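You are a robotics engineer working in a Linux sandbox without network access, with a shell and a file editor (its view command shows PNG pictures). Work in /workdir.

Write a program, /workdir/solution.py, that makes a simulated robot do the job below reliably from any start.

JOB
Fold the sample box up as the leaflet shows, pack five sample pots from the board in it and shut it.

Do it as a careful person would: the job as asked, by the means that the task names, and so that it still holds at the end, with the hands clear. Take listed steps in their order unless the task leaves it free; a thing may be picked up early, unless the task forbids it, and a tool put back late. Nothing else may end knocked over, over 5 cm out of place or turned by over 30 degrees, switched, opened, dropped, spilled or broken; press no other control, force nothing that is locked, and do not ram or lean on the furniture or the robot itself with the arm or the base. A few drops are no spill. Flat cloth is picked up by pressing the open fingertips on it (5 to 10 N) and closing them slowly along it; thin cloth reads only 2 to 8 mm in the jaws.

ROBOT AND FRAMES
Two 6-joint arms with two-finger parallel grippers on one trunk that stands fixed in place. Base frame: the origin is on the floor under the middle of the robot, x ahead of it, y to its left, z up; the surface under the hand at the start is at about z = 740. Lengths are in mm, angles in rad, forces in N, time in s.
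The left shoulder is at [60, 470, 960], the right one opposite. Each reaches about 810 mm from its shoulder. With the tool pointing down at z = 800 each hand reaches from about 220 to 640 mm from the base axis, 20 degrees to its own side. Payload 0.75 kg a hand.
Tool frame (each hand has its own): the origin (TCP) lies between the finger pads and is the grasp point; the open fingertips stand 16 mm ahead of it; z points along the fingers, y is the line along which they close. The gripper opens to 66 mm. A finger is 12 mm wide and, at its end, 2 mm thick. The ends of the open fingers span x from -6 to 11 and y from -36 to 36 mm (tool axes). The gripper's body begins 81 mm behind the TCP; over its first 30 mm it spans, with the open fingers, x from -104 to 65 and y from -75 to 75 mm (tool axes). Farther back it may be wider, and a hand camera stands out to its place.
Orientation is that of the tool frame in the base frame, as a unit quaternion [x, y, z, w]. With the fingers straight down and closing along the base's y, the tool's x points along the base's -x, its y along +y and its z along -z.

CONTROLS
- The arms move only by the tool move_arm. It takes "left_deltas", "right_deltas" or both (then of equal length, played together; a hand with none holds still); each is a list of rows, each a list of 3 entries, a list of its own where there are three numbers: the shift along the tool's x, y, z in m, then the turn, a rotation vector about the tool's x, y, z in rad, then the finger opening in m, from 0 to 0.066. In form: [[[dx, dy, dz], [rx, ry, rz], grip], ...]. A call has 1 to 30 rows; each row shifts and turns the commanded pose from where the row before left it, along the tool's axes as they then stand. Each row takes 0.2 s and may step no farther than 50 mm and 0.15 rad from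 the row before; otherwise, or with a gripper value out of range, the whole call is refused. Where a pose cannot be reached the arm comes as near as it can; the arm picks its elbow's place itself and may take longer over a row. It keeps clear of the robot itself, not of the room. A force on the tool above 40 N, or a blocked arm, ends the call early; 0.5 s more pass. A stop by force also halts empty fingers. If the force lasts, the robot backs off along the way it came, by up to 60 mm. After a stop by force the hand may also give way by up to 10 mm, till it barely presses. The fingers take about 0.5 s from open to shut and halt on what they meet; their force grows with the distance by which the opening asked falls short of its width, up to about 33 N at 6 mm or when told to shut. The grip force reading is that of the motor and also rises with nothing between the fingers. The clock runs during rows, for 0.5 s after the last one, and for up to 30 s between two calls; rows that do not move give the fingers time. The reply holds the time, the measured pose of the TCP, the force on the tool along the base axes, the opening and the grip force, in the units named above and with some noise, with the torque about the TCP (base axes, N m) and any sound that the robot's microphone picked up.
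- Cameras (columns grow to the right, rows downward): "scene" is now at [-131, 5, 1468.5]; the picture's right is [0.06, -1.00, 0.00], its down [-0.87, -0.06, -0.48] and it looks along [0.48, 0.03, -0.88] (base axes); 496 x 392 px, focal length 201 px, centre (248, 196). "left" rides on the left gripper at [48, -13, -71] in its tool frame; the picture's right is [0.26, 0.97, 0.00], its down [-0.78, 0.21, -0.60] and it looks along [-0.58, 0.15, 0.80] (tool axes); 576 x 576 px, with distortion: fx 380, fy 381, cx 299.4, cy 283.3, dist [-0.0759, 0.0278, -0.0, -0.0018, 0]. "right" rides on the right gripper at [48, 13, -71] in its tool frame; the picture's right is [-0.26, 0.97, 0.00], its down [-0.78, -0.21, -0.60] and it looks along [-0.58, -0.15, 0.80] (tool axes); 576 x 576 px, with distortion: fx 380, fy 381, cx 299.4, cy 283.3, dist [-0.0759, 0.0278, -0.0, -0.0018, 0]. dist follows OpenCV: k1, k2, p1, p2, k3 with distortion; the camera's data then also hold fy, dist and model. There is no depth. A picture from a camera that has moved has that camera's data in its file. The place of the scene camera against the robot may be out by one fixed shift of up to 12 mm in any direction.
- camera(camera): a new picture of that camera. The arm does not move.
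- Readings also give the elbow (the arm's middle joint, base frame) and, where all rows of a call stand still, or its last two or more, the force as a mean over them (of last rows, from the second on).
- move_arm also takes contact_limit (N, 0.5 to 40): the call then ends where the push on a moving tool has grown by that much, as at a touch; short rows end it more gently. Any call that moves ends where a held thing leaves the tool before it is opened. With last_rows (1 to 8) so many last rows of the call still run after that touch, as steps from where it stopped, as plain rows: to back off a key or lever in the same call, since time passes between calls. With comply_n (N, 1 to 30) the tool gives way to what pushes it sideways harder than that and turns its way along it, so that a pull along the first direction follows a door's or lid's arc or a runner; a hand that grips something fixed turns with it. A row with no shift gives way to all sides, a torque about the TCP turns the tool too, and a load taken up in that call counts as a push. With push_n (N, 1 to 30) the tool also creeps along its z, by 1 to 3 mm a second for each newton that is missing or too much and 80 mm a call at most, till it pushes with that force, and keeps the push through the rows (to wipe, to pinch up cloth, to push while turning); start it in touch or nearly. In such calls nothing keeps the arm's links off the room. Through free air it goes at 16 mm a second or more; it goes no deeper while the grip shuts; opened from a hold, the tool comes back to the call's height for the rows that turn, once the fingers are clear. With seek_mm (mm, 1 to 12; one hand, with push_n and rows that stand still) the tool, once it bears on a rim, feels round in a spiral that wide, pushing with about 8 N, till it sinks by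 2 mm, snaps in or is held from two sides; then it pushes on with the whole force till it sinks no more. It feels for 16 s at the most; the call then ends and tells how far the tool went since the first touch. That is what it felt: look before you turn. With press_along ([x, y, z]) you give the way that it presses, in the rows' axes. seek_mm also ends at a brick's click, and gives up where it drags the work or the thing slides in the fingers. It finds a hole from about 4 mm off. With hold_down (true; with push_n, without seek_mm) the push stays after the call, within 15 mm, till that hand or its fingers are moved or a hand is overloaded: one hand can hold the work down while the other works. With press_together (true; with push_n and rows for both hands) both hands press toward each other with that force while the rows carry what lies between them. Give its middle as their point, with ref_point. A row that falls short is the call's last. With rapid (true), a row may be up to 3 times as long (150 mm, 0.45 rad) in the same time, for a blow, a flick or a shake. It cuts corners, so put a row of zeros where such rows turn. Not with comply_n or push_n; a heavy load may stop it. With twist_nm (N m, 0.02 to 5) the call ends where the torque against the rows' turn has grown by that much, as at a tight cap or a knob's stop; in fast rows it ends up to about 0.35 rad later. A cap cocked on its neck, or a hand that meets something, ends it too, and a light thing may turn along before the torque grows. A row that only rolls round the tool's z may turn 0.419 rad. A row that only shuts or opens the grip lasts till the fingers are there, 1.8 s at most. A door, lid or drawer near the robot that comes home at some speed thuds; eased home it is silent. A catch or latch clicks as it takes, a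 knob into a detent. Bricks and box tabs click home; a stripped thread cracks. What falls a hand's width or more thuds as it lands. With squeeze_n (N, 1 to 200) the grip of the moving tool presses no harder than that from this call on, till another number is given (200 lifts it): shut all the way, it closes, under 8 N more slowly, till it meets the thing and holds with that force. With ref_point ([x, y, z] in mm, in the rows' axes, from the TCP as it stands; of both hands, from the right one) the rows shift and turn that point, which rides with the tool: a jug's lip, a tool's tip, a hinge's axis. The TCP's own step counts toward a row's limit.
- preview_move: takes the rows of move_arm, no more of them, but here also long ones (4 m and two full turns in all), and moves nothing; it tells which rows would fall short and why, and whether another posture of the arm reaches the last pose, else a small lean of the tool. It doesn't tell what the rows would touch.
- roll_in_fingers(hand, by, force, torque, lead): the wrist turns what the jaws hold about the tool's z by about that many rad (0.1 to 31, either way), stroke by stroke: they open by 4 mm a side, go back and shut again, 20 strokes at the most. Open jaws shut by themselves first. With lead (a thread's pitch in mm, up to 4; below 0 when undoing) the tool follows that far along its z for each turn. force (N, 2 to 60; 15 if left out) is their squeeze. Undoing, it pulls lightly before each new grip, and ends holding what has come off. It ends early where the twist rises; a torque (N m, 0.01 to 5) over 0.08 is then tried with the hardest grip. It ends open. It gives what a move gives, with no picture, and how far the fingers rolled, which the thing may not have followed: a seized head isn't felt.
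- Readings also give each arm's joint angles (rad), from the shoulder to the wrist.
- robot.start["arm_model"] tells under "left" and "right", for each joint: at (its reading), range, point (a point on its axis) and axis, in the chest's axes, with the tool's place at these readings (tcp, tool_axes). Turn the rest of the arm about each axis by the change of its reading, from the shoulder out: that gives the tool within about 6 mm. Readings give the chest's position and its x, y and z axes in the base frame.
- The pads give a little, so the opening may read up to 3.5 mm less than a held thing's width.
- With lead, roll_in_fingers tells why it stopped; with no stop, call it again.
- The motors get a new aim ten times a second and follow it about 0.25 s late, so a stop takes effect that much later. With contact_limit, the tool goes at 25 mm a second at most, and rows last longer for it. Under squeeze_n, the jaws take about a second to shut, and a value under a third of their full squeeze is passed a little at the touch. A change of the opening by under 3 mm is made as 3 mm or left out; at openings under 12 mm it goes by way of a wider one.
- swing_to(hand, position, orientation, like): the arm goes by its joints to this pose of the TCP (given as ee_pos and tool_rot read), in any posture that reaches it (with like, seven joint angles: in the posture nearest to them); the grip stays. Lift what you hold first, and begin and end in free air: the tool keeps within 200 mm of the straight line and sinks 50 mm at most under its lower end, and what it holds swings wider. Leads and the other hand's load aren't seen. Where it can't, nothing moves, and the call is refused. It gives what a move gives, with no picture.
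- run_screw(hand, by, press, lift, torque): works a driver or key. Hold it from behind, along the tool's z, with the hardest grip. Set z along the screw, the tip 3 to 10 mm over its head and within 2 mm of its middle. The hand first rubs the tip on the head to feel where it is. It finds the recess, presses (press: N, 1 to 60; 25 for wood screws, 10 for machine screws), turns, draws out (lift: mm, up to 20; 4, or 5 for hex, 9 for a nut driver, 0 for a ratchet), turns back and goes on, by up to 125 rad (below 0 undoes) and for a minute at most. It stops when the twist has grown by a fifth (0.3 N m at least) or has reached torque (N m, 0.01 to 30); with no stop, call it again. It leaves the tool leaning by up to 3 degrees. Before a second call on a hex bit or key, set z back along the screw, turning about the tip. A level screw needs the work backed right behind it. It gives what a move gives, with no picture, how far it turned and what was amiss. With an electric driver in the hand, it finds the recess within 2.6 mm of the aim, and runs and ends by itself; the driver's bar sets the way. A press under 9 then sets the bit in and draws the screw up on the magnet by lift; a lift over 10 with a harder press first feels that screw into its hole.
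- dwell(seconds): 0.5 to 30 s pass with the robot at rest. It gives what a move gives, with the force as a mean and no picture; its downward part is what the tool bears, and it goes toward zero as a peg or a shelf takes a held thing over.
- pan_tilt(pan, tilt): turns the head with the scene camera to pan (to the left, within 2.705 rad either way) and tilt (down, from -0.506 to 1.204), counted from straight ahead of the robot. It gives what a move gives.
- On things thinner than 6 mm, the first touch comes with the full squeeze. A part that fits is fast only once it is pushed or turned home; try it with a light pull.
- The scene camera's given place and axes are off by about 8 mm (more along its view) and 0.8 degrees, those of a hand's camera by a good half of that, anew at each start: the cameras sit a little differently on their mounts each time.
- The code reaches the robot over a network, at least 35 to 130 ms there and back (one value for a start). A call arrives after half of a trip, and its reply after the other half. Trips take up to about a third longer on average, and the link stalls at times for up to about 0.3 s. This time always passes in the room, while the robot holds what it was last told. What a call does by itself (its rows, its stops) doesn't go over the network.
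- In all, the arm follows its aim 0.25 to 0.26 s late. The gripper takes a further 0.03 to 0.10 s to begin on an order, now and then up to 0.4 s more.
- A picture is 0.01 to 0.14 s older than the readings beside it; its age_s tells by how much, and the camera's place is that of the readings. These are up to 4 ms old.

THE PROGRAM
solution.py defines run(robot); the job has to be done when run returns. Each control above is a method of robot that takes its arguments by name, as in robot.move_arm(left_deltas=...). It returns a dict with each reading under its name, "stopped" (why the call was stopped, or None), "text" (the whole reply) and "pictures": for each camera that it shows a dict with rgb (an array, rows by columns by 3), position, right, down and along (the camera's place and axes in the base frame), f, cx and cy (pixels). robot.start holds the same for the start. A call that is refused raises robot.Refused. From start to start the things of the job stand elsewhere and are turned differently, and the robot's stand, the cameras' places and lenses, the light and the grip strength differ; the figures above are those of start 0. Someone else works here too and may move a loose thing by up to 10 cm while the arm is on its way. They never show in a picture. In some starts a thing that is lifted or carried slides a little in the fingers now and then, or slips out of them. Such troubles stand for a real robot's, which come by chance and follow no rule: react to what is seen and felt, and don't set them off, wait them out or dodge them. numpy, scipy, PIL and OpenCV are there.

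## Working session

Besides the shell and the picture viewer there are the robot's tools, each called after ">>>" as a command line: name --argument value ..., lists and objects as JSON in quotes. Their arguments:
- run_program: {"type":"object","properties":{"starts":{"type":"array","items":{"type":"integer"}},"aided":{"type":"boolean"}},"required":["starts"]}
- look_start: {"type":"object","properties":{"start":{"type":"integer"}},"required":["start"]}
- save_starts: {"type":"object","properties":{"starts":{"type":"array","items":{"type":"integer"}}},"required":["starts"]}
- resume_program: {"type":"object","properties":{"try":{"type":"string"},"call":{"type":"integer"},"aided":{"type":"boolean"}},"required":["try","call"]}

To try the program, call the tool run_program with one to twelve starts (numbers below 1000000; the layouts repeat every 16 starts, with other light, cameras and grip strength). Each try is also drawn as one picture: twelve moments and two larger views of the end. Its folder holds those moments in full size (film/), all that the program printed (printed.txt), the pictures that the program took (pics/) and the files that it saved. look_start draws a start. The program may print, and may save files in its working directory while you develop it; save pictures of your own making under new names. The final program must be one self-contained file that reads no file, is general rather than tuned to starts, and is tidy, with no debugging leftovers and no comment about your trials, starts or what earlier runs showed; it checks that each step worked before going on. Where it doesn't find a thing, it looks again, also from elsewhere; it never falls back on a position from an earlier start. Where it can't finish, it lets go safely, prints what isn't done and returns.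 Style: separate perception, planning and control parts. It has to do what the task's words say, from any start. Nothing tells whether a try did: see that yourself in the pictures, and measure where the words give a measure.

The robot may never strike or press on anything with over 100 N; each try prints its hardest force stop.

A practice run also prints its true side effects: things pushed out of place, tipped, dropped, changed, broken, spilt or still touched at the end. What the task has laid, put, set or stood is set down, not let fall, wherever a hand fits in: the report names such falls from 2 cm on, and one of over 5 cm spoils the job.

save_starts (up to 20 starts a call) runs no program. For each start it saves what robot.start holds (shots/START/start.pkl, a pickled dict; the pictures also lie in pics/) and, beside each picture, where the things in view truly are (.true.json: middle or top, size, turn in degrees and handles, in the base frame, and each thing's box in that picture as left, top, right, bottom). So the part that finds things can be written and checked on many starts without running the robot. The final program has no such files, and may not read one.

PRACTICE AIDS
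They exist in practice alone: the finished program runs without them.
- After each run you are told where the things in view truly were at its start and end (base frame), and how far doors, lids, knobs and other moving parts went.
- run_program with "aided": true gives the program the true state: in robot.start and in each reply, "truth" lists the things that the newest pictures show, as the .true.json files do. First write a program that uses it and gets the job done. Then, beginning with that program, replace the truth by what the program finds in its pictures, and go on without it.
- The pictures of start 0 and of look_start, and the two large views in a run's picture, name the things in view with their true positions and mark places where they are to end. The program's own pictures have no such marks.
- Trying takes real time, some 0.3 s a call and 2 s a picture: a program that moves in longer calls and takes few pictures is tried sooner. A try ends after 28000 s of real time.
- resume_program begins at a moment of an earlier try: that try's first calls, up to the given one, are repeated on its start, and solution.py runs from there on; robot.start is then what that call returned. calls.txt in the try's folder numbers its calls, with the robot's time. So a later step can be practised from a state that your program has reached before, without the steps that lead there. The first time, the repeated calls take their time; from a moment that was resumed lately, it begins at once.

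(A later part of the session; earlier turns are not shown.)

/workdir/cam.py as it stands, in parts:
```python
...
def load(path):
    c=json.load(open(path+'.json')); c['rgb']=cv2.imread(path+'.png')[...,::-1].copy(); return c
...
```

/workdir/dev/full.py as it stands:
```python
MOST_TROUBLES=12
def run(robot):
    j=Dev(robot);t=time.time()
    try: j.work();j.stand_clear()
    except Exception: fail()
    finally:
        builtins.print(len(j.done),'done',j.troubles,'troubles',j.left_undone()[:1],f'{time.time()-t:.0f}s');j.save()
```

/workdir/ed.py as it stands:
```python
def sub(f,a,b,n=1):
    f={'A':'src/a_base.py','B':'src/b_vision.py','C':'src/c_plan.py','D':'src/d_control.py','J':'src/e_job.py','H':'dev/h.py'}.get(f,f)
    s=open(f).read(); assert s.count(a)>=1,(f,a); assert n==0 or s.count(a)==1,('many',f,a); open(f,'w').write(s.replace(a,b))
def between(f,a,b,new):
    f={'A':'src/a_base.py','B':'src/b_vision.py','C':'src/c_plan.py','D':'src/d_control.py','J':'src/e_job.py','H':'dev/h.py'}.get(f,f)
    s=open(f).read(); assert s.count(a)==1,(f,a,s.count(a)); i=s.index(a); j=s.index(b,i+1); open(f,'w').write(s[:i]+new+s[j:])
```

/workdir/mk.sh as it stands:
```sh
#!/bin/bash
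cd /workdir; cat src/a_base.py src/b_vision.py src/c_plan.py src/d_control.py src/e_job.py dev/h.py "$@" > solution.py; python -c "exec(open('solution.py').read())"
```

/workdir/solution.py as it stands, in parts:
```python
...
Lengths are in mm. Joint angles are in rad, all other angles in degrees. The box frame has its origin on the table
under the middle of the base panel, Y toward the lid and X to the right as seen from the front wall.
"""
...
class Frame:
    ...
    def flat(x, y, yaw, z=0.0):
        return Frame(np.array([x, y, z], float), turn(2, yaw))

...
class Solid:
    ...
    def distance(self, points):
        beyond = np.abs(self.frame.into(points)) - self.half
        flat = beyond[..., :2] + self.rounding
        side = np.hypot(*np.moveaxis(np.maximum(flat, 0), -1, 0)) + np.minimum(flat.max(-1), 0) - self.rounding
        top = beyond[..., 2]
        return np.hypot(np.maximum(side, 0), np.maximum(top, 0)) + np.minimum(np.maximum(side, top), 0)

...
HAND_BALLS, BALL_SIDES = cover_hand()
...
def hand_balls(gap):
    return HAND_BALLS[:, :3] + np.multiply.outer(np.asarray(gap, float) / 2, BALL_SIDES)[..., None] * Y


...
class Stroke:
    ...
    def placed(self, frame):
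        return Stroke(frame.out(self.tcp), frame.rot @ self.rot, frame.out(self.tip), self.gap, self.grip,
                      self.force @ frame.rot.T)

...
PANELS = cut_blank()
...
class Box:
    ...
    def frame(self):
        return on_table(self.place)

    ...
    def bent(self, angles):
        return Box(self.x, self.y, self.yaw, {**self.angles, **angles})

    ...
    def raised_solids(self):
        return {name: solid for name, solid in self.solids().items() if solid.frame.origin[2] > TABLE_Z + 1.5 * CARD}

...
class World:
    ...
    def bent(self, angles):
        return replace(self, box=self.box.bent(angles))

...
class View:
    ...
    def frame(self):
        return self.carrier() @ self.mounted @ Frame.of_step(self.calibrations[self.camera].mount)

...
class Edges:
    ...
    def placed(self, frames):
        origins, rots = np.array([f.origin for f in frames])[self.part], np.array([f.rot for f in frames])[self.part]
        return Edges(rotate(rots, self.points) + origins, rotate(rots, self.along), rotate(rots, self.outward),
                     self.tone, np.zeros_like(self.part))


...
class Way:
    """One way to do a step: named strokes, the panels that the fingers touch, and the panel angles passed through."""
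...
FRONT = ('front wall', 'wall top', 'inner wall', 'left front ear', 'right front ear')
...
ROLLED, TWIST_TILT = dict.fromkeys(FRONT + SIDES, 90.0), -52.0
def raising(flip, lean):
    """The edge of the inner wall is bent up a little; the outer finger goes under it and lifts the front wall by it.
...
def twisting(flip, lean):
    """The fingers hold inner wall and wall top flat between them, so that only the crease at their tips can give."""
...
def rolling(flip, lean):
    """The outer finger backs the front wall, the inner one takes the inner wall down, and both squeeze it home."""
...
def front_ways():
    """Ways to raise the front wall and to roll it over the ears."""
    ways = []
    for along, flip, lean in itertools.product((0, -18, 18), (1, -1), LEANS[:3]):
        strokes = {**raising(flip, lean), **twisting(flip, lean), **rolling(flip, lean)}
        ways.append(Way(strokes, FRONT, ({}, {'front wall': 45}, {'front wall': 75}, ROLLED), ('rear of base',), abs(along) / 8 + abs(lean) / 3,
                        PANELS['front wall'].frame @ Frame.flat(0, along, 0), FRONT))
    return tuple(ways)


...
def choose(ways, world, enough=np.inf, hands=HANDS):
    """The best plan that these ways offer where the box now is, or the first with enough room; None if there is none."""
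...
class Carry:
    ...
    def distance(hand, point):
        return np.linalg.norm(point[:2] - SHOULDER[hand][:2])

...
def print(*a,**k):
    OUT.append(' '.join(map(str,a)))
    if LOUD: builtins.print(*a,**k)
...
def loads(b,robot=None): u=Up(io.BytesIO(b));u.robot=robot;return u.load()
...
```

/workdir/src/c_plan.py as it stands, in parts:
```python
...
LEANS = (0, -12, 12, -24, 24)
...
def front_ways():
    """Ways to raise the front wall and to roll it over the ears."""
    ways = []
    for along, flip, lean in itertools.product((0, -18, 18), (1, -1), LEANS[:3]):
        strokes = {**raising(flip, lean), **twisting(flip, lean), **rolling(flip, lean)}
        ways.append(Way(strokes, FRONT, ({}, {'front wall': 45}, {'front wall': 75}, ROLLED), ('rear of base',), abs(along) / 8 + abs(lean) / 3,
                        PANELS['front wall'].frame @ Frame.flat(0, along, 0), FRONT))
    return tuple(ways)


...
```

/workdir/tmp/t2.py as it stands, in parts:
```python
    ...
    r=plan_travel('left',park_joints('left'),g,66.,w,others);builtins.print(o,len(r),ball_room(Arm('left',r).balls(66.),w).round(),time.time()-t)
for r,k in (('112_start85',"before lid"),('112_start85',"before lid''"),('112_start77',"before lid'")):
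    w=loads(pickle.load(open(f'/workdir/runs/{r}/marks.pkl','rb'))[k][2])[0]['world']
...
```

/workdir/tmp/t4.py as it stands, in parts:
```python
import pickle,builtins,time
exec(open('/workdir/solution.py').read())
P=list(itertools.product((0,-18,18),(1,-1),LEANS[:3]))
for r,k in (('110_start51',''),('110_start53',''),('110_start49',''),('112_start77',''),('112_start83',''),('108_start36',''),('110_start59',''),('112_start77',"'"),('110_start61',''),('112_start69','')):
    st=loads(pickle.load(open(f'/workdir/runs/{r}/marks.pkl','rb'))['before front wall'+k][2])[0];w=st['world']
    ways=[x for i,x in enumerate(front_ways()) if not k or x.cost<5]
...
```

```bash
cd /workdir && cat > tmp/t5.py <<'E'
import pickle,builtins,time
exec(open('/workdir/solution.py').read())
box=Box(0,0,0).bent({n:85. for n in PANELS if 'ear' in n or 'side' in n});sol=box.raised_solids()
def mk(along,flip,lean):
    strokes = {**raising(flip, lean), **twisting(flip, lean), **rolling(flip, lean)}
    return Way(strokes, FRONT, ({}, {'front wall': 45}, {'front wall': 75}, ROLLED), ('rear of base',), 0,PANELS['front wall'].frame @ Frame.flat(0, along, 0), FRONT)
def clear(w,name):
    s=w.strokes[name].placed(box.frame@w.frame)
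    b=hand_balls(s.gap)@np.swapaxes(s.rot,-1,-2)+s.tcp[:,None]
    return min((sol[n].distance(b)-HAND_BALLS[:,3]).min() for n in sol)
W=[loads(pickle.load(open(f'/workdir/runs/{r}/marks.pkl','rb'))['before front wall'][2])[0]['world'] for r in ('110_start51','110_start53','112_start77','112_start83','108_start36','110_start55','110_start62','112_start85','112_start88')]
for flip in (1,-1):
  for lean in (0,6,12,18,-6,-12,-18):
    for along in (-18,-9,0,9,18):
        w=mk(along,flip,lean);R=[choose([w],x,15) for x in W]
        if any(R): builtins.print(along,flip,lean,[round(clear(w,n)) for n in ('rock 0','twist')],[p and round(p.merit) for p in R],flush=True)
E
timeout 570 python tmp/t5.py | sed 's/None/-/g'; grep -h -B1 "== before front wall call" runs/11[02]_*/out.txt | grep plan | awk '{print $NF}' | sort | uniq -c
```

```text
-18 -1 0 [2, 9] [-, -, -, -, -, 7, -, 1, 6]
-9 -1 0 [11, 17] [-, -, -, -, -, 7, -, 1, 6]
0 -1 0 [15, 23] [-, -, -, -, -, 3, -, 1, 6]
9 -1 0 [6, 15] [-, -, -, -, -, 4, -, -, 6]
18 -1 0 [-3, 7] [-, -, -, -, -, 4, -, -, 6]
-18 -1 6 [4, 10] [-, -, -, -, -, 7, -, 1, 6]
-9 -1 6 [13, 19] [-, 0, -, -, -, 6, -, 1, 6]
0 -1 6 [12, 20] [-, 2, -, -, -, 2, -, -, 6]
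9 -1 6 [3, 14] [-, 4, -, -, -, -, -, -, 6]
18 -1 6 [-6, 6] [-, 10, -, -, -, -, -, -, 6]
-18 -1 12 [11, 15] [-, -, -, -, -, -, -, -, 6]
-9 -1 12 [15, 21] [-, -, -, -, -, -, -, -, 6]
0 -1 12 [6, 14] [6, 4, 2, 3, 5, -, -, -, 6]
9 -1 12 [-3, 9] [6, 12, 5, 5, 13, -, -, -, 6]
18 -1 12 [-12, 1] [9, 11, 6, 6, 17, -, 3, -, 6]
-18 -1 18 [16, 20] [0, -, -, -, 0, -, 2, -, 6]
-9 -1 18 [9, 15] [6, 7, 2, 3, 7, -, -, -, 6]
0 -1 18 [0, 8] [6, 11, 6, 6, 13, -, -, -, 6]
9 -1 18 [-9, 4] [9, 8, 6, 6, 15, -, -, -, 6]
18 -1 18 [-13, -4] [9, 5, 6, 6, 15, -, -, -, 6]
-18 -1 -6 [-1, 8] [-, -, -, -, -, 8, -, 1, 6]
-9 -1 -6 [8, 16] [-, -, -, -, -, 6, -, 1, 6]
0 -1 -6 [17, 24] [-, -, -, -, -, 7, -, 1, 6]
9 -1 -6 [8, 17] [-, -, -, -, -, 3, -, -, 6]
18 -1 -6 [-1, 9] [-, -, -, -, -, 4, -, -, 6]
-18 -1 -12 [-7, 3] [-, -, -, -, -, 1, 0, -, -]
-9 -1 -12 [2, 12] [-, -, -, -, -, 5, -, -, -]
0 -1 -12 [11, 19] [-, -, -, -, -, 6, 2, -, -]
9 -1 -12 [15, 22] [-, -, -, -, -, 6, -, 1, 3]
18 -1 -12 [6, 13] [-, -, -, -, -, 4, -, -, 6]
      7 0.0
      3 2.25
      3 4.0
      7 6.25
```

```bash
cd /workdir && cat > tmp/e.py <<'E'
from ed import *
sub('C','''    """Ways to raise the front wall and to roll it over the ears."""
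    ways = []
    for along, flip, lean in itertools.product((0, -18, 18), (1, -1), LEANS[:3]):
''','''    """Ways to raise the front wall and to roll it over the ears. A leaning hand has less room between the ears."""
    ways = []
    for side, flip, lean in itertools.product((0, -1, 1), (1, -1), LEANS[:3]):
        along = side * (8 if lean else 17)
''')
E
python -c "exec(open('tmp/e.py').read())"; ./mk.sh dev/full.py
```

```text
(no output)
```

>>> run_program --starts '[81,99,101,91,93,94,104,100,117,109,110,107]' --aided true

```text
start 81: the program ran to its end; ended at 1723 s after 707 calls; force stops 0; side effects: none; picture: runs/116_start81/film.png
truly, at the start (base frame, mm): sample box middle [315.0, 135.0, 741.0], turned -98.0 degrees; sample pot middle [314.0, -292.0, 761.0], turned -177.0 degrees; sample box inside top [316.0, 135.0, 743.0], turned -98.0 degrees; sample pot middle [412.0, -152.0, 761.0], turned 115.0 degrees; sample pot middle [322.0, -141.0, 761.0], turned 132.0 degrees; sample pot middle [363.0, -222.0, 761.0], turned 149.0 degrees; sample pot middle [273.0, -211.0, 761.0], turned 166.0 degrees; board middle [330.0, -199.0, 744.0], turned 145.0 degrees; sample box right side middle [297.0, 10.0, 741.0], turned to 0.0 degrees (shut 90.0, open 0.0); sample box right front ear middle [198.0, 24.0, 741.0], turned to -0.0 degrees (shut 90.0, open 0.0); sample box right back ear middle [395.0, -3.0, 741.0], turned to 0.0 degrees (shut 90.0, open 0.0); sample box front wall middle [217.0, 149.0, 741.0], turned to -0.0 degrees (shut 90.0, open 0.0); sample box back wall middle [413.0, 122.0, 741.0], turned to -0.0 degrees (shut 90.0, open 0.0); sample box wall top middle [189.0, 153.0, 741.0], turned to -0.0 degrees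 (shut 90.0, open 0.0); sample box inner wall middle [162.0, 157.0, 741.0], turned to -0.0 degrees (shut 90.0, open 0.0); sample box right lid wing middle [492.0, -6.0, 741.0], turned to 0.0 degrees (shut 90.0, open 0.0)
truly, at the end (base frame, mm): sample box middle [309.0, 121.0, 741.0], turned -5.0 degrees; board middle [330.0, -199.0, 744.0], turned 145.0 degrees
truly, parts that move: sample box right side turns from 90 (shut) to 0 (open) degrees: 0 at the start, 0 to 141.2 on the way, 89.4 at the end; sample box right front ear turns from 90 (shut) to 0 (open) degrees: -0 at the start, -10.6 to 140.5 on the way, 89.6 at the end; sample box right back ear turns from 90 (shut) to 0 (open) degrees: 0 at the start, -10.9 to 139.1 on the way, 89.4 at the end; sample box front wall turns from 90 (shut) to 0 (open) degrees: -0 at the start, -0.1 to 90.7 on the way, 89.5 at the end; sample box back wall turns from 90 (shut) to 0 (open) degrees: -0 at the start, -0.6 to 90.6 on the way, 87.6 at the end; sample box wall top turns from 90 (shut) to 0 (open) degrees: -0 at the start, -0 to 97.7 on the way, 80.5 at the end; sample box inner wall turns from 90 (shut) to 0 (open) degrees: -0 at the start, -0.2 to 109.8 on the way, 98.6 at the end; sample box right lid wing turns from 90 (shut) to 0 (open) degrees: 0 at the start, 0 to 170.9 on the way, 91.1 at the end
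15 done 2 troubles [] 1765s

start 99: the program ran to its end; ended at 1544 s after 636 calls; force stops 1, the hardest at 40 N; side effects: none; picture: runs/116_start99/film.png
truly, at the start (base frame, mm): sample box middle [341.0, 211.0, 741.0], turned -88.0 degrees; sample pot middle [330.0, -129.0, 761.0], turned 37.0 degrees; sample box inside top [342.0, 211.0, 743.0], turned -88.0 degrees; sample pot middle [283.0, -58.0, 761.0], turned 71.0 degrees; sample pot middle [373.0, -50.0, 761.0], turned 54.0 degrees; sample pot middle [377.0, -200.0, 761.0], turned 3.0 degrees; sample pot middle [420.0, -121.0, 761.0], turned 20.0 degrees; sample box right side middle [344.0, 85.0, 741.0], turned to 0.0 degrees (shut 90.0, open 0.0); sample box right front ear middle [244.0, 82.0, 741.0], turned to -0.0 degrees (shut 90.0, open 0.0); board middle [363.0, -107.0, 744.0], turned 33.0 degrees; sample box front wall middle [242.0, 208.0, 741.0], turned to -0.0 degrees (shut 90.0, open 0.0); sample box right back ear middle [442.0, 88.0, 741.0], turned to 0.0 degrees (shut 90.0, open 0.0); sample box back wall middle [439.0, 214.0, 741.0], turned to -0.0 degrees (shut 90.0, open 0.0); sample box left side middle [337.0, 337.0, 741.0], turned to 0.0 degrees (shut 90.0, open 0.0); sample box right lid wing middle [539.0, 101.0, 741.0], turned to 0.0 degrees (shut 90.0, open 0.0); sample box lid middle [533.0, 217.0, 741.0], turned to 0.0 degrees (shut 90.0, open 0.0)
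truly, at the end (base frame, mm): sample box inside top [406.0, 116.0, 743.0], turned -39.0 degrees
truly, parts that move: sample box right side turns from 90 (shut) to 0 (open) degrees: 0 at the start, 0 to 143.1 on the way, 89.3 at the end; sample box right front ear turns from 90 (shut) to 0 (open) degrees: -0 at the start, -14.7 to 137.5 on the way, 89.6 at the end; sample box front wall turns from 90 (shut) to 0 (open) degrees: -0 at the start, -0.1 to 90.6 on the way, 89.5 at the end; sample box right back ear turns from 90 (shut) to 0 (open) degrees: 0 at the start, -14.9 to 139.8 on the way, 89.5 at the end; sample box back wall turns from 90 (shut) to 0 (open) degrees: -0 at the start, -0.7 to 90.5 on the way, 89 at the end; sample box left side turns from 90 (shut) to 0 (open) degrees: 0 at the start, 0 to 148.3 on the way, 89.4 at the end; sample box right lid wing turns from 90 (shut) to 0 (open) degrees: 0 at the start, 0 to 170.4 on the way, 99.9 at the end; sample box lid turns from 90 (shut) to 0 (open) degrees: 0 at the start, -0.3 to 92.5 on the way, 92.5 at the end
15 done 1 troubles [] 1599s

start 101: the program ran to its end; ended at 1733 s after 720 calls; force stops 1, the hardest at 42 N; side effects: none; picture: runs/116_start101/film.png
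truly, at the start (base frame, mm): sample box middle [301.0, 221.0, 741.0], turned 27.0 degrees; sample pot middle [240.0, -67.0, 761.0], turned 65.0 degrees; sample box inside top [300.0, 223.0, 743.0], turned 27.0 degrees; sample pot middle [318.0, -219.0, 761.0], turned -3.0 degrees; sample pot middle [370.0, -144.0, 761.0], turned 14.0 degrees; sample pot middle [331.0, -69.0, 761.0], turned 48.0 degrees; sample pot middle [279.0, -143.0, 761.0], turned 31.0 degrees; board middle [315.0, -125.0, 744.0], turned 27.0 degrees; sample box front wall middle [345.0, 133.0, 741.0], turned to -0.0 degrees (shut 90.0, open 0.0); sample box wall top middle [358.0, 108.0, 741.0], turned to -0.0 degrees (shut 90.0, open 0.0); sample box inner wall middle [370.0, 84.0, 741.0], turned to -0.0 degrees (shut 90.0, open 0.0); sample box left side middle [188.0, 164.0, 741.0], turned to 0.0 degrees (shut 90.0, open 0.0); sample box left front ear middle [234.0, 75.0, 741.0], turned to -0.0 degrees (shut 90.0, open 0.0); sample box back wall middle [256.0, 309.0, 741.0], turned to -0.0 degrees (shut 90.0, open 0.0); sample box right side middle [413.0, 278.0, 741.0], turned to 0.0 degrees (shut 90.0, open 0.0); sample box right front ear middle [458.0, 189.0, 741.0], turned to -0.0 degrees (shut 90.0, open 0.0)
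truly, at the end (base frame, mm): 
truly, parts that move: sample box front wall turns from 90 (shut) to 0 (open) degrees: -0 at the start, -0.1 to 91.2 on the way, 89.5 at the end; sample box wall top turns from 90 (shut) to 0 (open) degrees: -0 at the start, -0 to 98 on the way, 82 at the end; sample box inner wall turns from 90 (shut) to 0 (open) degrees: -0 at the start, -0.7 to 109.2 on the way, 97.1 at the end; sample box left side turns from 90 (shut) to 0 (open) degrees: 0 at the start, 0 to 143.3 on the way, 89.2 at the end; sample box left front ear turns from 90 (shut) to 0 (open) degrees: -0 at the start, -15.1 to 144.6 on the way, 89.6 at the end; sample box back wall turns from 90 (shut) to 0 (open) degrees: -0 at the start, -0.8 to 90.5 on the way, 87.4 at the end; sample box right side turns from 90 (shut) to 0 (open) degrees: 0 at the start, 0 to 143.9 on the way, 89.6 at the end; sample box right front ear turns from 90 (shut) to 0 (open) degrees: -0 at the start, -17 to 136.3 on the way, 89.6 at the end
15 done 2 troubles [] 1781s

start 91: the program ran to its end; ended at 1021 s after 416 calls; force stops 0; side effects: none; picture: runs/116_start91/film.png
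truly, at the start (base frame, mm): sample box middle [327.0, 128.0, 741.0], turned -80.0 degrees; sample pot middle [309.0, -106.0, 761.0], turned 85.0 degrees; sample box inside top [329.0, 129.0, 743.0], turned -80.0 degrees; sample pot middle [311.0, -197.0, 761.0], turned 68.0 degrees; sample pot middle [235.0, -159.0, 761.0], turned 102.0 degrees; sample pot middle [387.0, -235.0, 761.0], turned 34.0 degrees; sample pot middle [385.0, -144.0, 761.0], turned 51.0 degrees; board middle [329.0, -161.0, 744.0], turned 64.0 degrees; sample box right side middle [349.0, 4.0, 741.0], turned to 0.0 degrees (shut 90.0, open 0.0); sample box back wall middle [424.0, 146.0, 741.0], turned to -0.0 degrees (shut 90.0, open 0.0); sample box front wall middle [230.0, 111.0, 741.0], turned to -0.0 degrees (shut 90.0, open 0.0); sample box right back ear middle [446.0, 22.0, 741.0], turned to 0.0 degrees (shut 90.0, open 0.0); sample box right front ear middle [251.0, -13.0, 741.0], turned to -0.0 degrees (shut 90.0, open 0.0); sample box left side middle [305.0, 253.0, 741.0], turned to 0.0 degrees (shut 90.0, open 0.0); sample box left back ear middle [401.0, 270.0, 741.0], turned to 0.0 degrees (shut 90.0, open 0.0); sample box left front ear middle [206.0, 235.0, 741.0], turned to -0.0 degrees (shut 90.0, open 0.0)
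truly, at the end (base frame, mm): sample box middle [478.0, 39.0, 742.0], turned 46.0 degrees; sample pot middle [309.0, -111.0, 761.0], turned 85.0 degrees; sample box inside top [477.0, 40.0, 743.0], turned 46.0 degrees; sample pot middle [312.0, -201.0, 761.0], turned 68.0 degrees; sample pot middle [235.0, -164.0, 761.0], turned 102.0 degrees; sample pot middle [388.0, -239.0, 761.0], turned 34.0 degrees; sample pot middle [385.0, -148.0, 761.0], turned 51.0 degrees; box leaflet middle [562.0, 531.0, 873.0], turned -85.0 degrees; board middle [329.0, -166.0, 744.0], turned 64.0 degrees
truly, parts that move: sample box right side turns from 90 (shut) to 0 (open) degrees: 0 at the start, 0 to 146.2 on the way, 86.6 at the end; sample box back wall turns from 90 (shut) to 0 (open) degrees: -0 at the start, -0.3 to 0.4 on the way, 0.1 at the end; sample box front wall turns from 90 (shut) to 0 (open) degrees: -0 at the start, -0.4 to 0.5 on the way, -0.4 at the end; sample box right back ear turns from 90 (shut) to 0 (open) degrees: 0 at the start, -23.2 to 146.2 on the way, 85.4 at the end; sample box right front ear turns from 90 (shut) to 0 (open) degrees: -0 at the start, -22.9 to 141.4 on the way, 82.5 at the end; sample box left side turns from 90 (shut) to 0 (open) degrees: 0 at the start, 0 to 147.4 on the way, 87 at the end; sample box left back ear turns from 90 (shut) to 0 (open) degrees: 0 at the start, -26.6 to 141.9 on the way, 83.6 at the end; sample box left front ear turns from 90 (shut) to 0 (open) degrees: -0 at the start, -26.2 to 139.7 on the way, 81.7 at the end
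Traceback (most recent call last): | File "solution.py", line 2672, in recover | File "solution.py", line 2612, in fold | File "solution.py", line 2696, in next_step | <run_path>.Trouble: the front wall cannot be reached
8 done 13 troubles ['front wall'] 997s

start 93: the program ran to its end; ended at 1641 s after 697 calls; force stops 0; side effects: none; picture: runs/116_start93/film.png
truly, at the start (base frame, mm): sample box middle [304.0, 292.0, 741.0], turned -96.0 degrees; sample pot middle [363.0, -121.0, 761.0], turned 157.0 degrees; sample box inside top [306.0, 292.0, 743.0], turned -96.0 degrees; sample pot middle [325.0, -196.0, 761.0], turned -169.0 degrees; sample pot middle [402.0, -45.0, 761.0], turned 123.0 degrees; sample pot middle [311.0, -46.0, 761.0], turned 140.0 degrees; sample pot middle [273.0, -122.0, 761.0], turned 174.0 degrees; board middle [328.0, -103.0, 744.0], turned 153.0 degrees; sample box right back ear middle [388.0, 157.0, 741.0], turned to 0.0 degrees (shut 90.0, open 0.0); sample box right side middle [291.0, 167.0, 741.0], turned to 0.0 degrees (shut 90.0, open 0.0); sample box right lid wing middle [486.0, 157.0, 741.0], turned to 0.0 degrees (shut 90.0, open 0.0); sample box right front ear middle [191.0, 178.0, 741.0], turned to -0.0 degrees (shut 90.0, open 0.0); sample box back wall middle [402.0, 282.0, 741.0], turned to -0.0 degrees (shut 90.0, open 0.0); sample box front wall middle [206.0, 303.0, 741.0], turned to -0.0 degrees (shut 90.0, open 0.0); sample box wall top middle [178.0, 306.0, 741.0], turned to -0.0 degrees (shut 90.0, open 0.0); sample box inner wall middle [151.0, 309.0, 741.0], turned to -0.0 degrees (shut 90.0, open 0.0)
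truly, at the end (base frame, mm): sample box middle [339.0, 138.0, 741.0], turned 1.0 degrees; box leaflet middle [555.0, 622.0, 873.0], turned -98.0 degrees
truly, parts that move: sample box right back ear turns from 90 (shut) to 0 (open) degrees: 0 at the start, -16.2 to 147.2 on the way, 89.4 at the end; sample box right side turns from 90 (shut) to 0 (open) degrees: 0 at the start, 0 to 143.4 on the way, 89.6 at the end; sample box right lid wing turns from 90 (shut) to 0 (open) degrees: 0 at the start, 0 to 171.3 on the way, 91.7 at the end; sample box right front ear turns from 90 (shut) to 0 (open) degrees: -0 at the start, -15.7 to 142.5 on the way, 89.6 at the end; sample box back wall turns from 90 (shut) to 0 (open) degrees: -0 at the start, -0.6 to 90.5 on the way, 87.5 at the end; sample box front wall turns from 90 (shut) to 0 (open) degrees: -0 at the start, -0.1 to 90.5 on the way, 89.5 at the end; sample box wall top turns from 90 (shut) to 0 (open) degrees: -0 at the start, -0 to 97.5 on the way, 81.2 at the end; sample box inner wall turns from 90 (shut) to 0 (open) degrees: -0 at the start, -0.2 to 109.2 on the way, 97.9 at the end
15 done 2 troubles [] 1689s

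start 94: the program ran to its end; ended at 1722 s after 713 calls; force stops 1, the hardest at 41 N; side effects: none; picture: runs/116_start94/film.png
truly, at the start (base frame, mm): sample box middle [338.0, 290.0, 741.0], turned -123.0 degrees; sample pot middle [368.0, -85.0, 761.0], turned -78.0 degrees; sample box inside top [340.0, 289.0, 743.0], turned -123.0 degrees; sample pot middle [421.0, -158.0, 761.0], turned -61.0 degrees; sample pot middle [452.0, -73.0, 761.0], turned -44.0 degrees; sample pot middle [284.0, -97.0, 761.0], turned -112.0 degrees; sample pot middle [337.0, -170.0, 761.0], turned -95.0 degrees; sample box right back ear middle [351.0, 130.0, 741.0], turned to 0.0 degrees (shut 90.0, open 0.0); sample box back wall middle [421.0, 235.0, 741.0], turned to -0.0 degrees (shut 90.0, open 0.0); sample box right side middle [269.0, 184.0, 741.0], turned to 0.0 degrees (shut 90.0, open 0.0); sample box right lid wing middle [438.0, 85.0, 741.0], turned to 0.0 degrees (shut 90.0, open 0.0); sample box lid middle [499.0, 184.0, 741.0], turned to 0.0 degrees (shut 90.0, open 0.0); board middle [374.0, -125.0, 744.0], turned -82.0 degrees; sample box left back ear middle [490.0, 341.0, 741.0], turned to 0.0 degrees (shut 90.0, open 0.0); sample box front wall middle [256.0, 344.0, 741.0], turned to -0.0 degrees (shut 90.0, open 0.0); sample box lid flap middle [573.0, 135.0, 741.0], turned to 0.0 degrees (shut 90.0, open 0.0)
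truly, at the end (base frame, mm): sample box middle [319.0, 128.0, 741.0], turned -7.0 degrees
truly, parts that move: sample box right back ear turns from 90 (shut) to 0 (open) degrees: 0 at the start, -16 to 140.2 on the way, 89.5 at the end; sample box back wall turns from 90 (shut) to 0 (open) degrees: -0 at the start, -0.5 to 90.6 on the way, 89.3 at the end; sample box right side turns from 90 (shut) to 0 (open) degrees: 0 at the start, 0 to 143.4 on the way, 89.2 at the end; sample box right lid wing turns from 90 (shut) to 0 (open) degrees: 0 at the start, 0 to 168.1 on the way, 91.7 at the end; sample box lid turns from 90 (shut) to 0 (open) degrees: 0 at the start, 0 to 91.1 on the way, 91.1 at the end; sample box left back ear turns from 90 (shut) to 0 (open) degrees: 0 at the start, -24.8 to 147.3 on the way, 89.5 at the end; sample box front wall turns from 90 (shut) to 0 (open) degrees: -0 at the start, -0.1 to 90.9 on the way, 89.5 at the end; sample box lid flap turns from 90 (shut) to 0 (open) degrees: 0 at the start, 0 to 116.3 on the way, 89 at the end
15 done 2 troubles [] 1771s

start 104: the program ran to its end; ended at 1581 s after 687 calls; force stops 1, the hardest at 40 N; side effects: none; picture: runs/116_start104/film.png
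truly, at the start (base frame, mm): sample box middle [294.0, 197.0, 741.0], turned -63.0 degrees; sample pot middle [339.0, -145.0, 761.0], turned -89.0 degrees; sample box inside top [296.0, 197.0, 743.0], turned -63.0 degrees; sample pot middle [490.0, -148.0, 761.0], turned -38.0 degrees; sample pot middle [417.0, -192.0, 761.0], turned -72.0 degrees; sample pot middle [412.0, -101.0, 761.0], turned -55.0 degrees; sample pot middle [485.0, -57.0, 761.0], turned -21.0 degrees; board middle [433.0, -136.0, 744.0], turned -59.0 degrees; sample box right side middle [351.0, 84.0, 741.0], turned to 0.0 degrees (shut 90.0, open 0.0); sample box right back ear middle [439.0, 128.0, 741.0], turned to 0.0 degrees (shut 90.0, open 0.0); sample box right front ear middle [261.0, 39.0, 741.0], turned to -0.0 degrees (shut 90.0, open 0.0); sample box back wall middle [383.0, 241.0, 741.0], turned to -0.0 degrees (shut 90.0, open 0.0); sample box front wall middle [206.0, 153.0, 741.0], turned to -0.0 degrees (shut 90.0, open 0.0); sample box left side middle [238.0, 310.0, 741.0], turned to 0.0 degrees (shut 90.0, open 0.0); sample box right lid wing middle [521.0, 181.0, 741.0], turned to 0.0 degrees (shut 90.0, open 0.0); sample box lid middle [466.0, 283.0, 741.0], turned to -0.0 degrees (shut 90.0, open 0.0)
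truly, at the end (base frame, mm): 
truly, parts that move: sample box right side turns from 90 (shut) to 0 (open) degrees: 0 at the start, 0 to 143.3 on the way, 89.5 at the end; sample box right back ear turns from 90 (shut) to 0 (open) degrees: 0 at the start, -15.6 to 145 on the way, 89.6 at the end; sample box right front ear turns from 90 (shut) to 0 (open) degrees: -0 at the start, -15 to 139.3 on the way, 89.6 at the end; sample box back wall turns from 90 (shut) to 0 (open) degrees: -0 at the start, -0.2 to 90.5 on the way, 89.9 at the end; sample box front wall turns from 90 (shut) to 0 (open) degrees: -0 at the start, -0.1 to 91.2 on the way, 89.5 at the end; sample box left side turns from 90 (shut) to 0 (open) degrees: 0 at the start, 0 to 143.6 on the way, 89.2 at the end; sample box right lid wing turns from 90 (shut) to 0 (open) degrees: 0 at the start, 0 to 172 on the way, 90.9 at the end; sample box lid turns from 90 (shut) to 0 (open) degrees: -0 at the start, -0.1 to 90.4 on the way, 90.4 at the end
15 done 3 troubles [] 1633s

start 100: the program ran to its end; ended at 1607 s after 654 calls; force stops 0; side effects: none; picture: runs/116_start100/film.png
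truly, at the start (base frame, mm): sample box middle [350.0, 170.0, 741.0], turned -4.0 degrees; sample pot middle [398.0, -191.0, 761.0], turned 113.0 degrees; sample box inside top [350.0, 171.0, 743.0], turned -4.0 degrees; sample pot middle [347.0, -258.0, 761.0], turned 147.0 degrees; sample pot middle [295.0, -326.0, 761.0], turned -179.0 degrees; sample pot middle [257.0, -244.0, 761.0], turned 164.0 degrees; sample pot middle [309.0, -176.0, 761.0], turned 130.0 degrees; sample box inner wall middle [339.0, 16.0, 741.0], turned to -0.0 degrees (shut 90.0, open 0.0); sample box wall top middle [341.0, 43.0, 741.0], turned to -0.0 degrees (shut 90.0, open 0.0); sample box front wall middle [343.0, 71.0, 741.0], turned to -0.0 degrees (shut 90.0, open 0.0); sample box left front ear middle [217.0, 80.0, 741.0], turned to -0.0 degrees (shut 90.0, open 0.0); sample box right front ear middle [468.0, 60.0, 741.0], turned to -0.0 degrees (shut 90.0, open 0.0); sample box left side middle [225.0, 179.0, 741.0], turned to 0.0 degrees (shut 90.0, open 0.0); board middle [315.0, -234.0, 744.0], turned 143.0 degrees; sample box right side middle [476.0, 160.0, 741.0], turned to 0.0 degrees (shut 90.0, open 0.0); sample box back wall middle [358.0, 268.0, 741.0], turned to -0.0 degrees (shut 90.0, open 0.0)
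truly, at the end (base frame, mm): board middle [314.0, -239.0, 744.0], turned 144.0 degrees
truly, parts that move: sample box inner wall turns from 90 (shut) to 0 (open) degrees: -0 at the start, -2 to 109.2 on the way, 97.2 at the end; sample box wall top turns from 90 (shut) to 0 (open) degrees: -0 at the start, -0 to 95.7 on the way, 81.9 at the end; sample box front wall turns from 90 (shut) to 0 (open) degrees: -0 at the start, -0.2 to 91.1 on the way, 89.5 at the end; sample box left front ear turns from 90 (shut) to 0 (open) degrees: -0 at the start, -15.2 to 138.6 on the way, 89.6 at the end; sample box right front ear turns from 90 (shut) to 0 (open) degrees: -0 at the start, -11.8 to 153.5 on the way, 89.6 at the end; sample box left side turns from 90 (shut) to 0 (open) degrees: 0 at the start, 0 to 143.3 on the way, 89.4 at the end; sample box right side turns from 90 (shut) to 0 (open) degrees: 0 at the start, 0 to 141.7 on the way, 89.4 at the end; sample box back wall turns from 90 (shut) to 0 (open) degrees: -0 at the start, -0.4 to 90.6 on the way, 87.9 at the end
15 done 0 troubles [] 1644s

start 117: the program ran to its end; ended at 1483 s after 633 calls; force stops 1, the hardest at 40 N; side effects: none; picture: runs/116_start117/film.png
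truly, at the start (base frame, mm): sample box middle [301.0, 221.0, 741.0], turned 27.0 degrees; sample pot middle [240.0, -67.0, 761.0], turned 65.0 degrees; sample box inside top [300.0, 222.0, 743.0], turned 27.0 degrees; sample pot middle [318.0, -219.0, 761.0], turned -3.0 degrees; sample pot middle [370.0, -144.0, 761.0], turned 14.0 degrees; sample pot middle [331.0, -69.0, 761.0], turned 48.0 degrees; sample pot middle [279.0, -143.0, 761.0], turned 31.0 degrees; board middle [315.0, -125.0, 744.0], turned 27.0 degrees; sample box left front ear middle [234.0, 75.0, 741.0], turned to -0.0 degrees (shut 90.0, open 0.0); sample box front wall middle [345.0, 133.0, 741.0], turned to -0.0 degrees (shut 90.0, open 0.0); sample box left side middle [188.0, 164.0, 741.0], turned to 0.0 degrees (shut 90.0, open 0.0); sample box wall top middle [358.0, 108.0, 741.0], turned to -0.0 degrees (shut 90.0, open 0.0); sample box inner wall middle [370.0, 84.0, 741.0], turned to -0.0 degrees (shut 90.0, open 0.0); sample box back wall middle [256.0, 309.0, 741.0], turned to -0.0 degrees (shut 90.0, open 0.0); sample box right front ear middle [458.0, 189.0, 741.0], turned to -0.0 degrees (shut 90.0, open 0.0); sample box right side middle [413.0, 278.0, 741.0], turned to 0.0 degrees (shut 90.0, open 0.0)
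truly, at the end (base frame, mm): 
truly, parts that move: sample box left front ear turns from 90 (shut) to 0 (open) degrees: -0 at the start, -14.2 to 142.5 on the way, 89.7 at the end; sample box front wall turns from 90 (shut) to 0 (open) degrees: -0 at the start, -0.2 to 90.7 on the way, 89.5 at the end; sample box left side turns from 90 (shut) to 0 (open) degrees: 0 at the start, 0 to 142.9 on the way, 89.2 at the end; sample box wall top turns from 90 (shut) to 0 (open) degrees: -0 at the start, -0 to 97.9 on the way, 82.6 at the end; sample box inner wall turns from 90 (shut) to 0 (open) degrees: -0 at the start, -0.2 to 109.2 on the way, 96.5 at the end; sample box back wall turns from 90 (shut) to 0 (open) degrees: -0 at the start, -0.6 to 90.5 on the way, 87.4 at the end; sample box right front ear turns from 90 (shut) to 0 (open) degrees: -0 at the start, -23.6 to 144.2 on the way, 89.6 at the end; sample box right side turns from 90 (shut) to 0 (open) degrees: 0 at the start, 0 to 146.5 on the way, 89.2 at the end
15 done 2 troubles [] 1563s

start 109: the program ran to its end; ended at 1576 s after 683 calls; force stops 0; side effects: none; picture: runs/116_start109/film.png
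truly, at the start (base frame, mm): sample box middle [304.0, 293.0, 741.0], turned -96.0 degrees; sample pot middle [363.0, -121.0, 761.0], turned 157.0 degrees; sample box inside top [306.0, 292.0, 743.0], turned -96.0 degrees; sample pot middle [325.0, -196.0, 761.0], turned -169.0 degrees; sample pot middle [402.0, -45.0, 761.0], turned 123.0 degrees; sample pot middle [311.0, -46.0, 761.0], turned 140.0 degrees; sample pot middle [273.0, -122.0, 761.0], turned 174.0 degrees; board middle [328.0, -102.0, 744.0], turned 153.0 degrees; sample box back wall middle [402.0, 282.0, 741.0], turned to -0.0 degrees (shut 90.0, open 0.0); sample box right back ear middle [388.0, 157.0, 741.0], turned to 0.0 degrees (shut 90.0, open 0.0); sample box right side middle [290.0, 167.0, 741.0], turned to 0.0 degrees (shut 90.0, open 0.0); sample box lid middle [495.0, 272.0, 741.0], turned to -0.0 degrees (shut 90.0, open 0.0); sample box right lid wing middle [486.0, 157.0, 741.0], turned to 0.0 degrees (shut 90.0, open 0.0); sample box front wall middle [206.0, 303.0, 741.0], turned to -0.0 degrees (shut 90.0, open 0.0); sample box left back ear middle [415.0, 407.0, 741.0], turned to 0.0 degrees (shut 90.0, open 0.0); sample box left side middle [317.0, 418.0, 741.0], turned to 0.0 degrees (shut 90.0, open 0.0)
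truly, at the end (base frame, mm): sample box middle [345.0, 141.0, 741.0], turned 0.0 degrees; box leaflet middle [552.0, 621.0, 873.0], turned -99.0 degrees
truly, parts that move: sample box back wall turns from 90 (shut) to 0 (open) degrees: -0 at the start, -0.5 to 90.6 on the way, 88.5 at the end; sample box right back ear turns from 90 (shut) to 0 (open) degrees: 0 at the start, -17.4 to 141.3 on the way, 89.5 at the end; sample box right side turns from 90 (shut) to 0 (open) degrees: 0 at the start, 0 to 143.9 on the way, 89.2 at the end; sample box lid turns from 90 (shut) to 0 (open) degrees: -0 at the start, -0.4 to 91.7 on the way, 91.7 at the end; sample box right lid wing turns from 90 (shut) to 0 (open) degrees: 0 at the start, 0 to 170.1 on the way, 91.7 at the end; sample box front wall turns from 90 (shut) to 0 (open) degrees: -0 at the start, -0.1 to 90.6 on the way, 89.5 at the end; sample box left back ear turns from 90 (shut) to 0 (open) degrees: 0 at the start, -23.4 to 147.4 on the way, 89.5 at the end; sample box left side turns from 90 (shut) to 0 (open) degrees: 0 at the start, 0 to 146.2 on the way, 89.3 at the end
15 done 2 troubles [] 1638s

start 110: the program ran to its end; ended at 1502 s after 635 calls; force stops 1, the hardest at 40 N; side effects: none; picture: runs/116_start110/film.png
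truly, at the start (base frame, mm): sample box middle [338.0, 290.0, 741.0], turned -123.0 degrees; sample pot middle [368.0, -85.0, 761.0], turned -78.0 degrees; sample box inside top [340.0, 289.0, 743.0], turned -123.0 degrees; sample pot middle [421.0, -158.0, 761.0], turned -61.0 degrees; sample pot middle [452.0, -73.0, 761.0], turned -44.0 degrees; sample pot middle [284.0, -97.0, 761.0], turned -112.0 degrees; sample pot middle [337.0, -170.0, 761.0], turned -95.0 degrees; sample box back wall middle [421.0, 235.0, 741.0], turned to -0.0 degrees (shut 90.0, open 0.0); sample box right back ear middle [351.0, 130.0, 741.0], turned to 0.0 degrees (shut 90.0, open 0.0); sample box right side middle [269.0, 184.0, 741.0], turned to 0.0 degrees (shut 90.0, open 0.0); board middle [374.0, -125.0, 744.0], turned -82.0 degrees; sample box lid middle [499.0, 184.0, 741.0], turned to 0.0 degrees (shut 90.0, open 0.0); sample box front wall middle [256.0, 344.0, 741.0], turned to -0.0 degrees (shut 90.0, open 0.0); sample box right lid wing middle [438.0, 85.0, 741.0], turned to 0.0 degrees (shut 90.0, open 0.0); sample box left back ear middle [490.0, 341.0, 741.0], turned to 0.0 degrees (shut 90.0, open 0.0); sample box left side middle [408.0, 395.0, 741.0], turned to 0.0 degrees (shut 90.0, open 0.0)
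truly, at the end (base frame, mm): sample box middle [340.0, 119.0, 741.0], turned -13.0 degrees
truly, parts that move: sample box back wall turns from 90 (shut) to 0 (open) degrees: -0 at the start, -0.3 to 90.6 on the way, 87.4 at the end; sample box right back ear turns from 90 (shut) to 0 (open) degrees: 0 at the start, -18.4 to 142.2 on the way, 89.4 at the end; sample box right side turns from 90 (shut) to 0 (open) degrees: 0 at the start, 0 to 144.3 on the way, 89.4 at the end; sample box lid turns from 90 (shut) to 0 (open) degrees: 0 at the start, -0.1 to 92.5 on the way, 92.5 at the end; sample box front wall turns from 90 (shut) to 0 (open) degrees: -0 at the start, -0.1 to 90.7 on the way, 89.4 at the end; sample box right lid wing turns from 90 (shut) to 0 (open) degrees: 0 at the start, 0 to 172 on the way, 91.4 at the end; sample box left back ear turns from 90 (shut) to 0 (open) degrees: 0 at the start, -25.2 to 148.9 on the way, 89.4 at the end; sample box left side turns from 90 (shut) to 0 (open) degrees: 0 at the start, 0 to 146.9 on the way, 89.9 at the end
15 done 1 troubles [] 1578s

start 107: the program ran to its end; ended at 1806 s after 789 calls; force stops 1, the hardest at 40 N; side effects: none; picture: runs/116_start107/film.png
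truly, at the start (base frame, mm): sample box middle [327.0, 128.0, 741.0], turned -80.0 degrees; sample pot middle [309.0, -106.0, 761.0], turned 85.0 degrees; sample box inside top [329.0, 129.0, 743.0], turned -80.0 degrees; sample pot middle [311.0, -197.0, 761.0], turned 68.0 degrees; sample pot middle [235.0, -159.0, 761.0], turned 102.0 degrees; sample pot middle [387.0, -235.0, 761.0], turned 34.0 degrees; sample pot middle [385.0, -144.0, 761.0], turned 51.0 degrees; sample box right side middle [349.0, 4.0, 741.0], turned to 0.0 degrees (shut 90.0, open 0.0); sample box back wall middle [424.0, 146.0, 741.0], turned to -0.0 degrees (shut 90.0, open 0.0); sample box front wall middle [230.0, 111.0, 741.0], turned to -0.0 degrees (shut 90.0, open 0.0); sample box right back ear middle [446.0, 22.0, 741.0], turned to 0.0 degrees (shut 90.0, open 0.0); sample box right front ear middle [251.0, -13.0, 741.0], turned to -0.0 degrees (shut 90.0, open 0.0); sample box left side middle [305.0, 253.0, 741.0], turned to 0.0 degrees (shut 90.0, open 0.0); sample box lid middle [516.0, 162.0, 741.0], turned to 0.0 degrees (shut 90.0, open 0.0); sample box left back ear middle [401.0, 270.0, 741.0], turned to 0.0 degrees (shut 90.0, open 0.0); sample box left front ear middle [206.0, 235.0, 741.0], turned to -0.0 degrees (shut 90.0, open 0.0)
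truly, at the end (base frame, mm): sample box middle [378.0, 57.0, 741.0], turned 11.0 degrees; sample box inside top [377.0, 58.0, 743.0], turned 11.0 degrees; box leaflet middle [562.0, 531.0, 873.0], turned -85.0 degrees; board middle [329.0, -161.0, 744.0], turned 64.0 degrees
truly, parts that move: sample box right side turns from 90 (shut) to 0 (open) degrees: 0 at the start, 0 to 143.4 on the way, 90.1 at the end; sample box back wall turns from 90 (shut) to 0 (open) degrees: -0 at the start, -0.8 to 90.5 on the way, 87.6 at the end; sample box front wall turns from 90 (shut) to 0 (open) degrees: -0 at the start, -0.3 to 90.6 on the way, 89.5 at the end; sample box right back ear turns from 90 (shut) to 0 (open) degrees: 0 at the start, -16.1 to 149.7 on the way, 89.4 at the end; sample box right front ear turns from 90 (shut) to 0 (open) degrees: -0 at the start, -15.6 to 138.9 on the way, 89.6 at the end; sample box left side turns from 90 (shut) to 0 (open) degrees: 0 at the start, 0 to 146.2 on the way, 89.9 at the end; sample box lid turns from 90 (shut) to 0 (open) degrees: 0 at the start, 0 to 94.3 on the way, 94.3 at the end; sample box left back ear turns from 90 (shut) to 0 (open) degrees: 0 at the start, -23.1 to 143.6 on the way, 89.4 at the end
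15 done 3 troubles [] 1825s
```

```bash
cd /workdir && grep -v "^fit\|^  " runs/116_start91/out.txt | tail -80 | cut -c1-220
```

```text
== survey call 37 t 103 327,128,-80 
== before left side call 52 t 134 346,122,-83 
== left side call 82 t 208 350,119,-83 
== before right side call 126 t 329 364,150,87 LS:87
== right side call 158 t 412 362,144,87 
== before right front ear call 158 t 412 362,144,87 
== right front ear call 182 t 477 348,146,84 
== before left front ear call 182 t 477 348,146,84 
== left front ear call 205 t 536 336,140,86 
== before right back ear call 220 t 574 473,50,46 RS:86
== right back ear call 244 t 639 475,49,49 
== before left back ear call 244 t 639 475,49,49 
== left back ear call 269 t 709 476,45,45 
== before left side upright call 269 t 709 476,45,45 
== left side upright call 280 t 736 480,45,45 
== before right side upright call 280 t 736 480,45,45 
== right side upright call 291 t 765 478,39,46 
Traceback (most recent call last):
<run_path>.Trouble: the front wall cannot be reached
```

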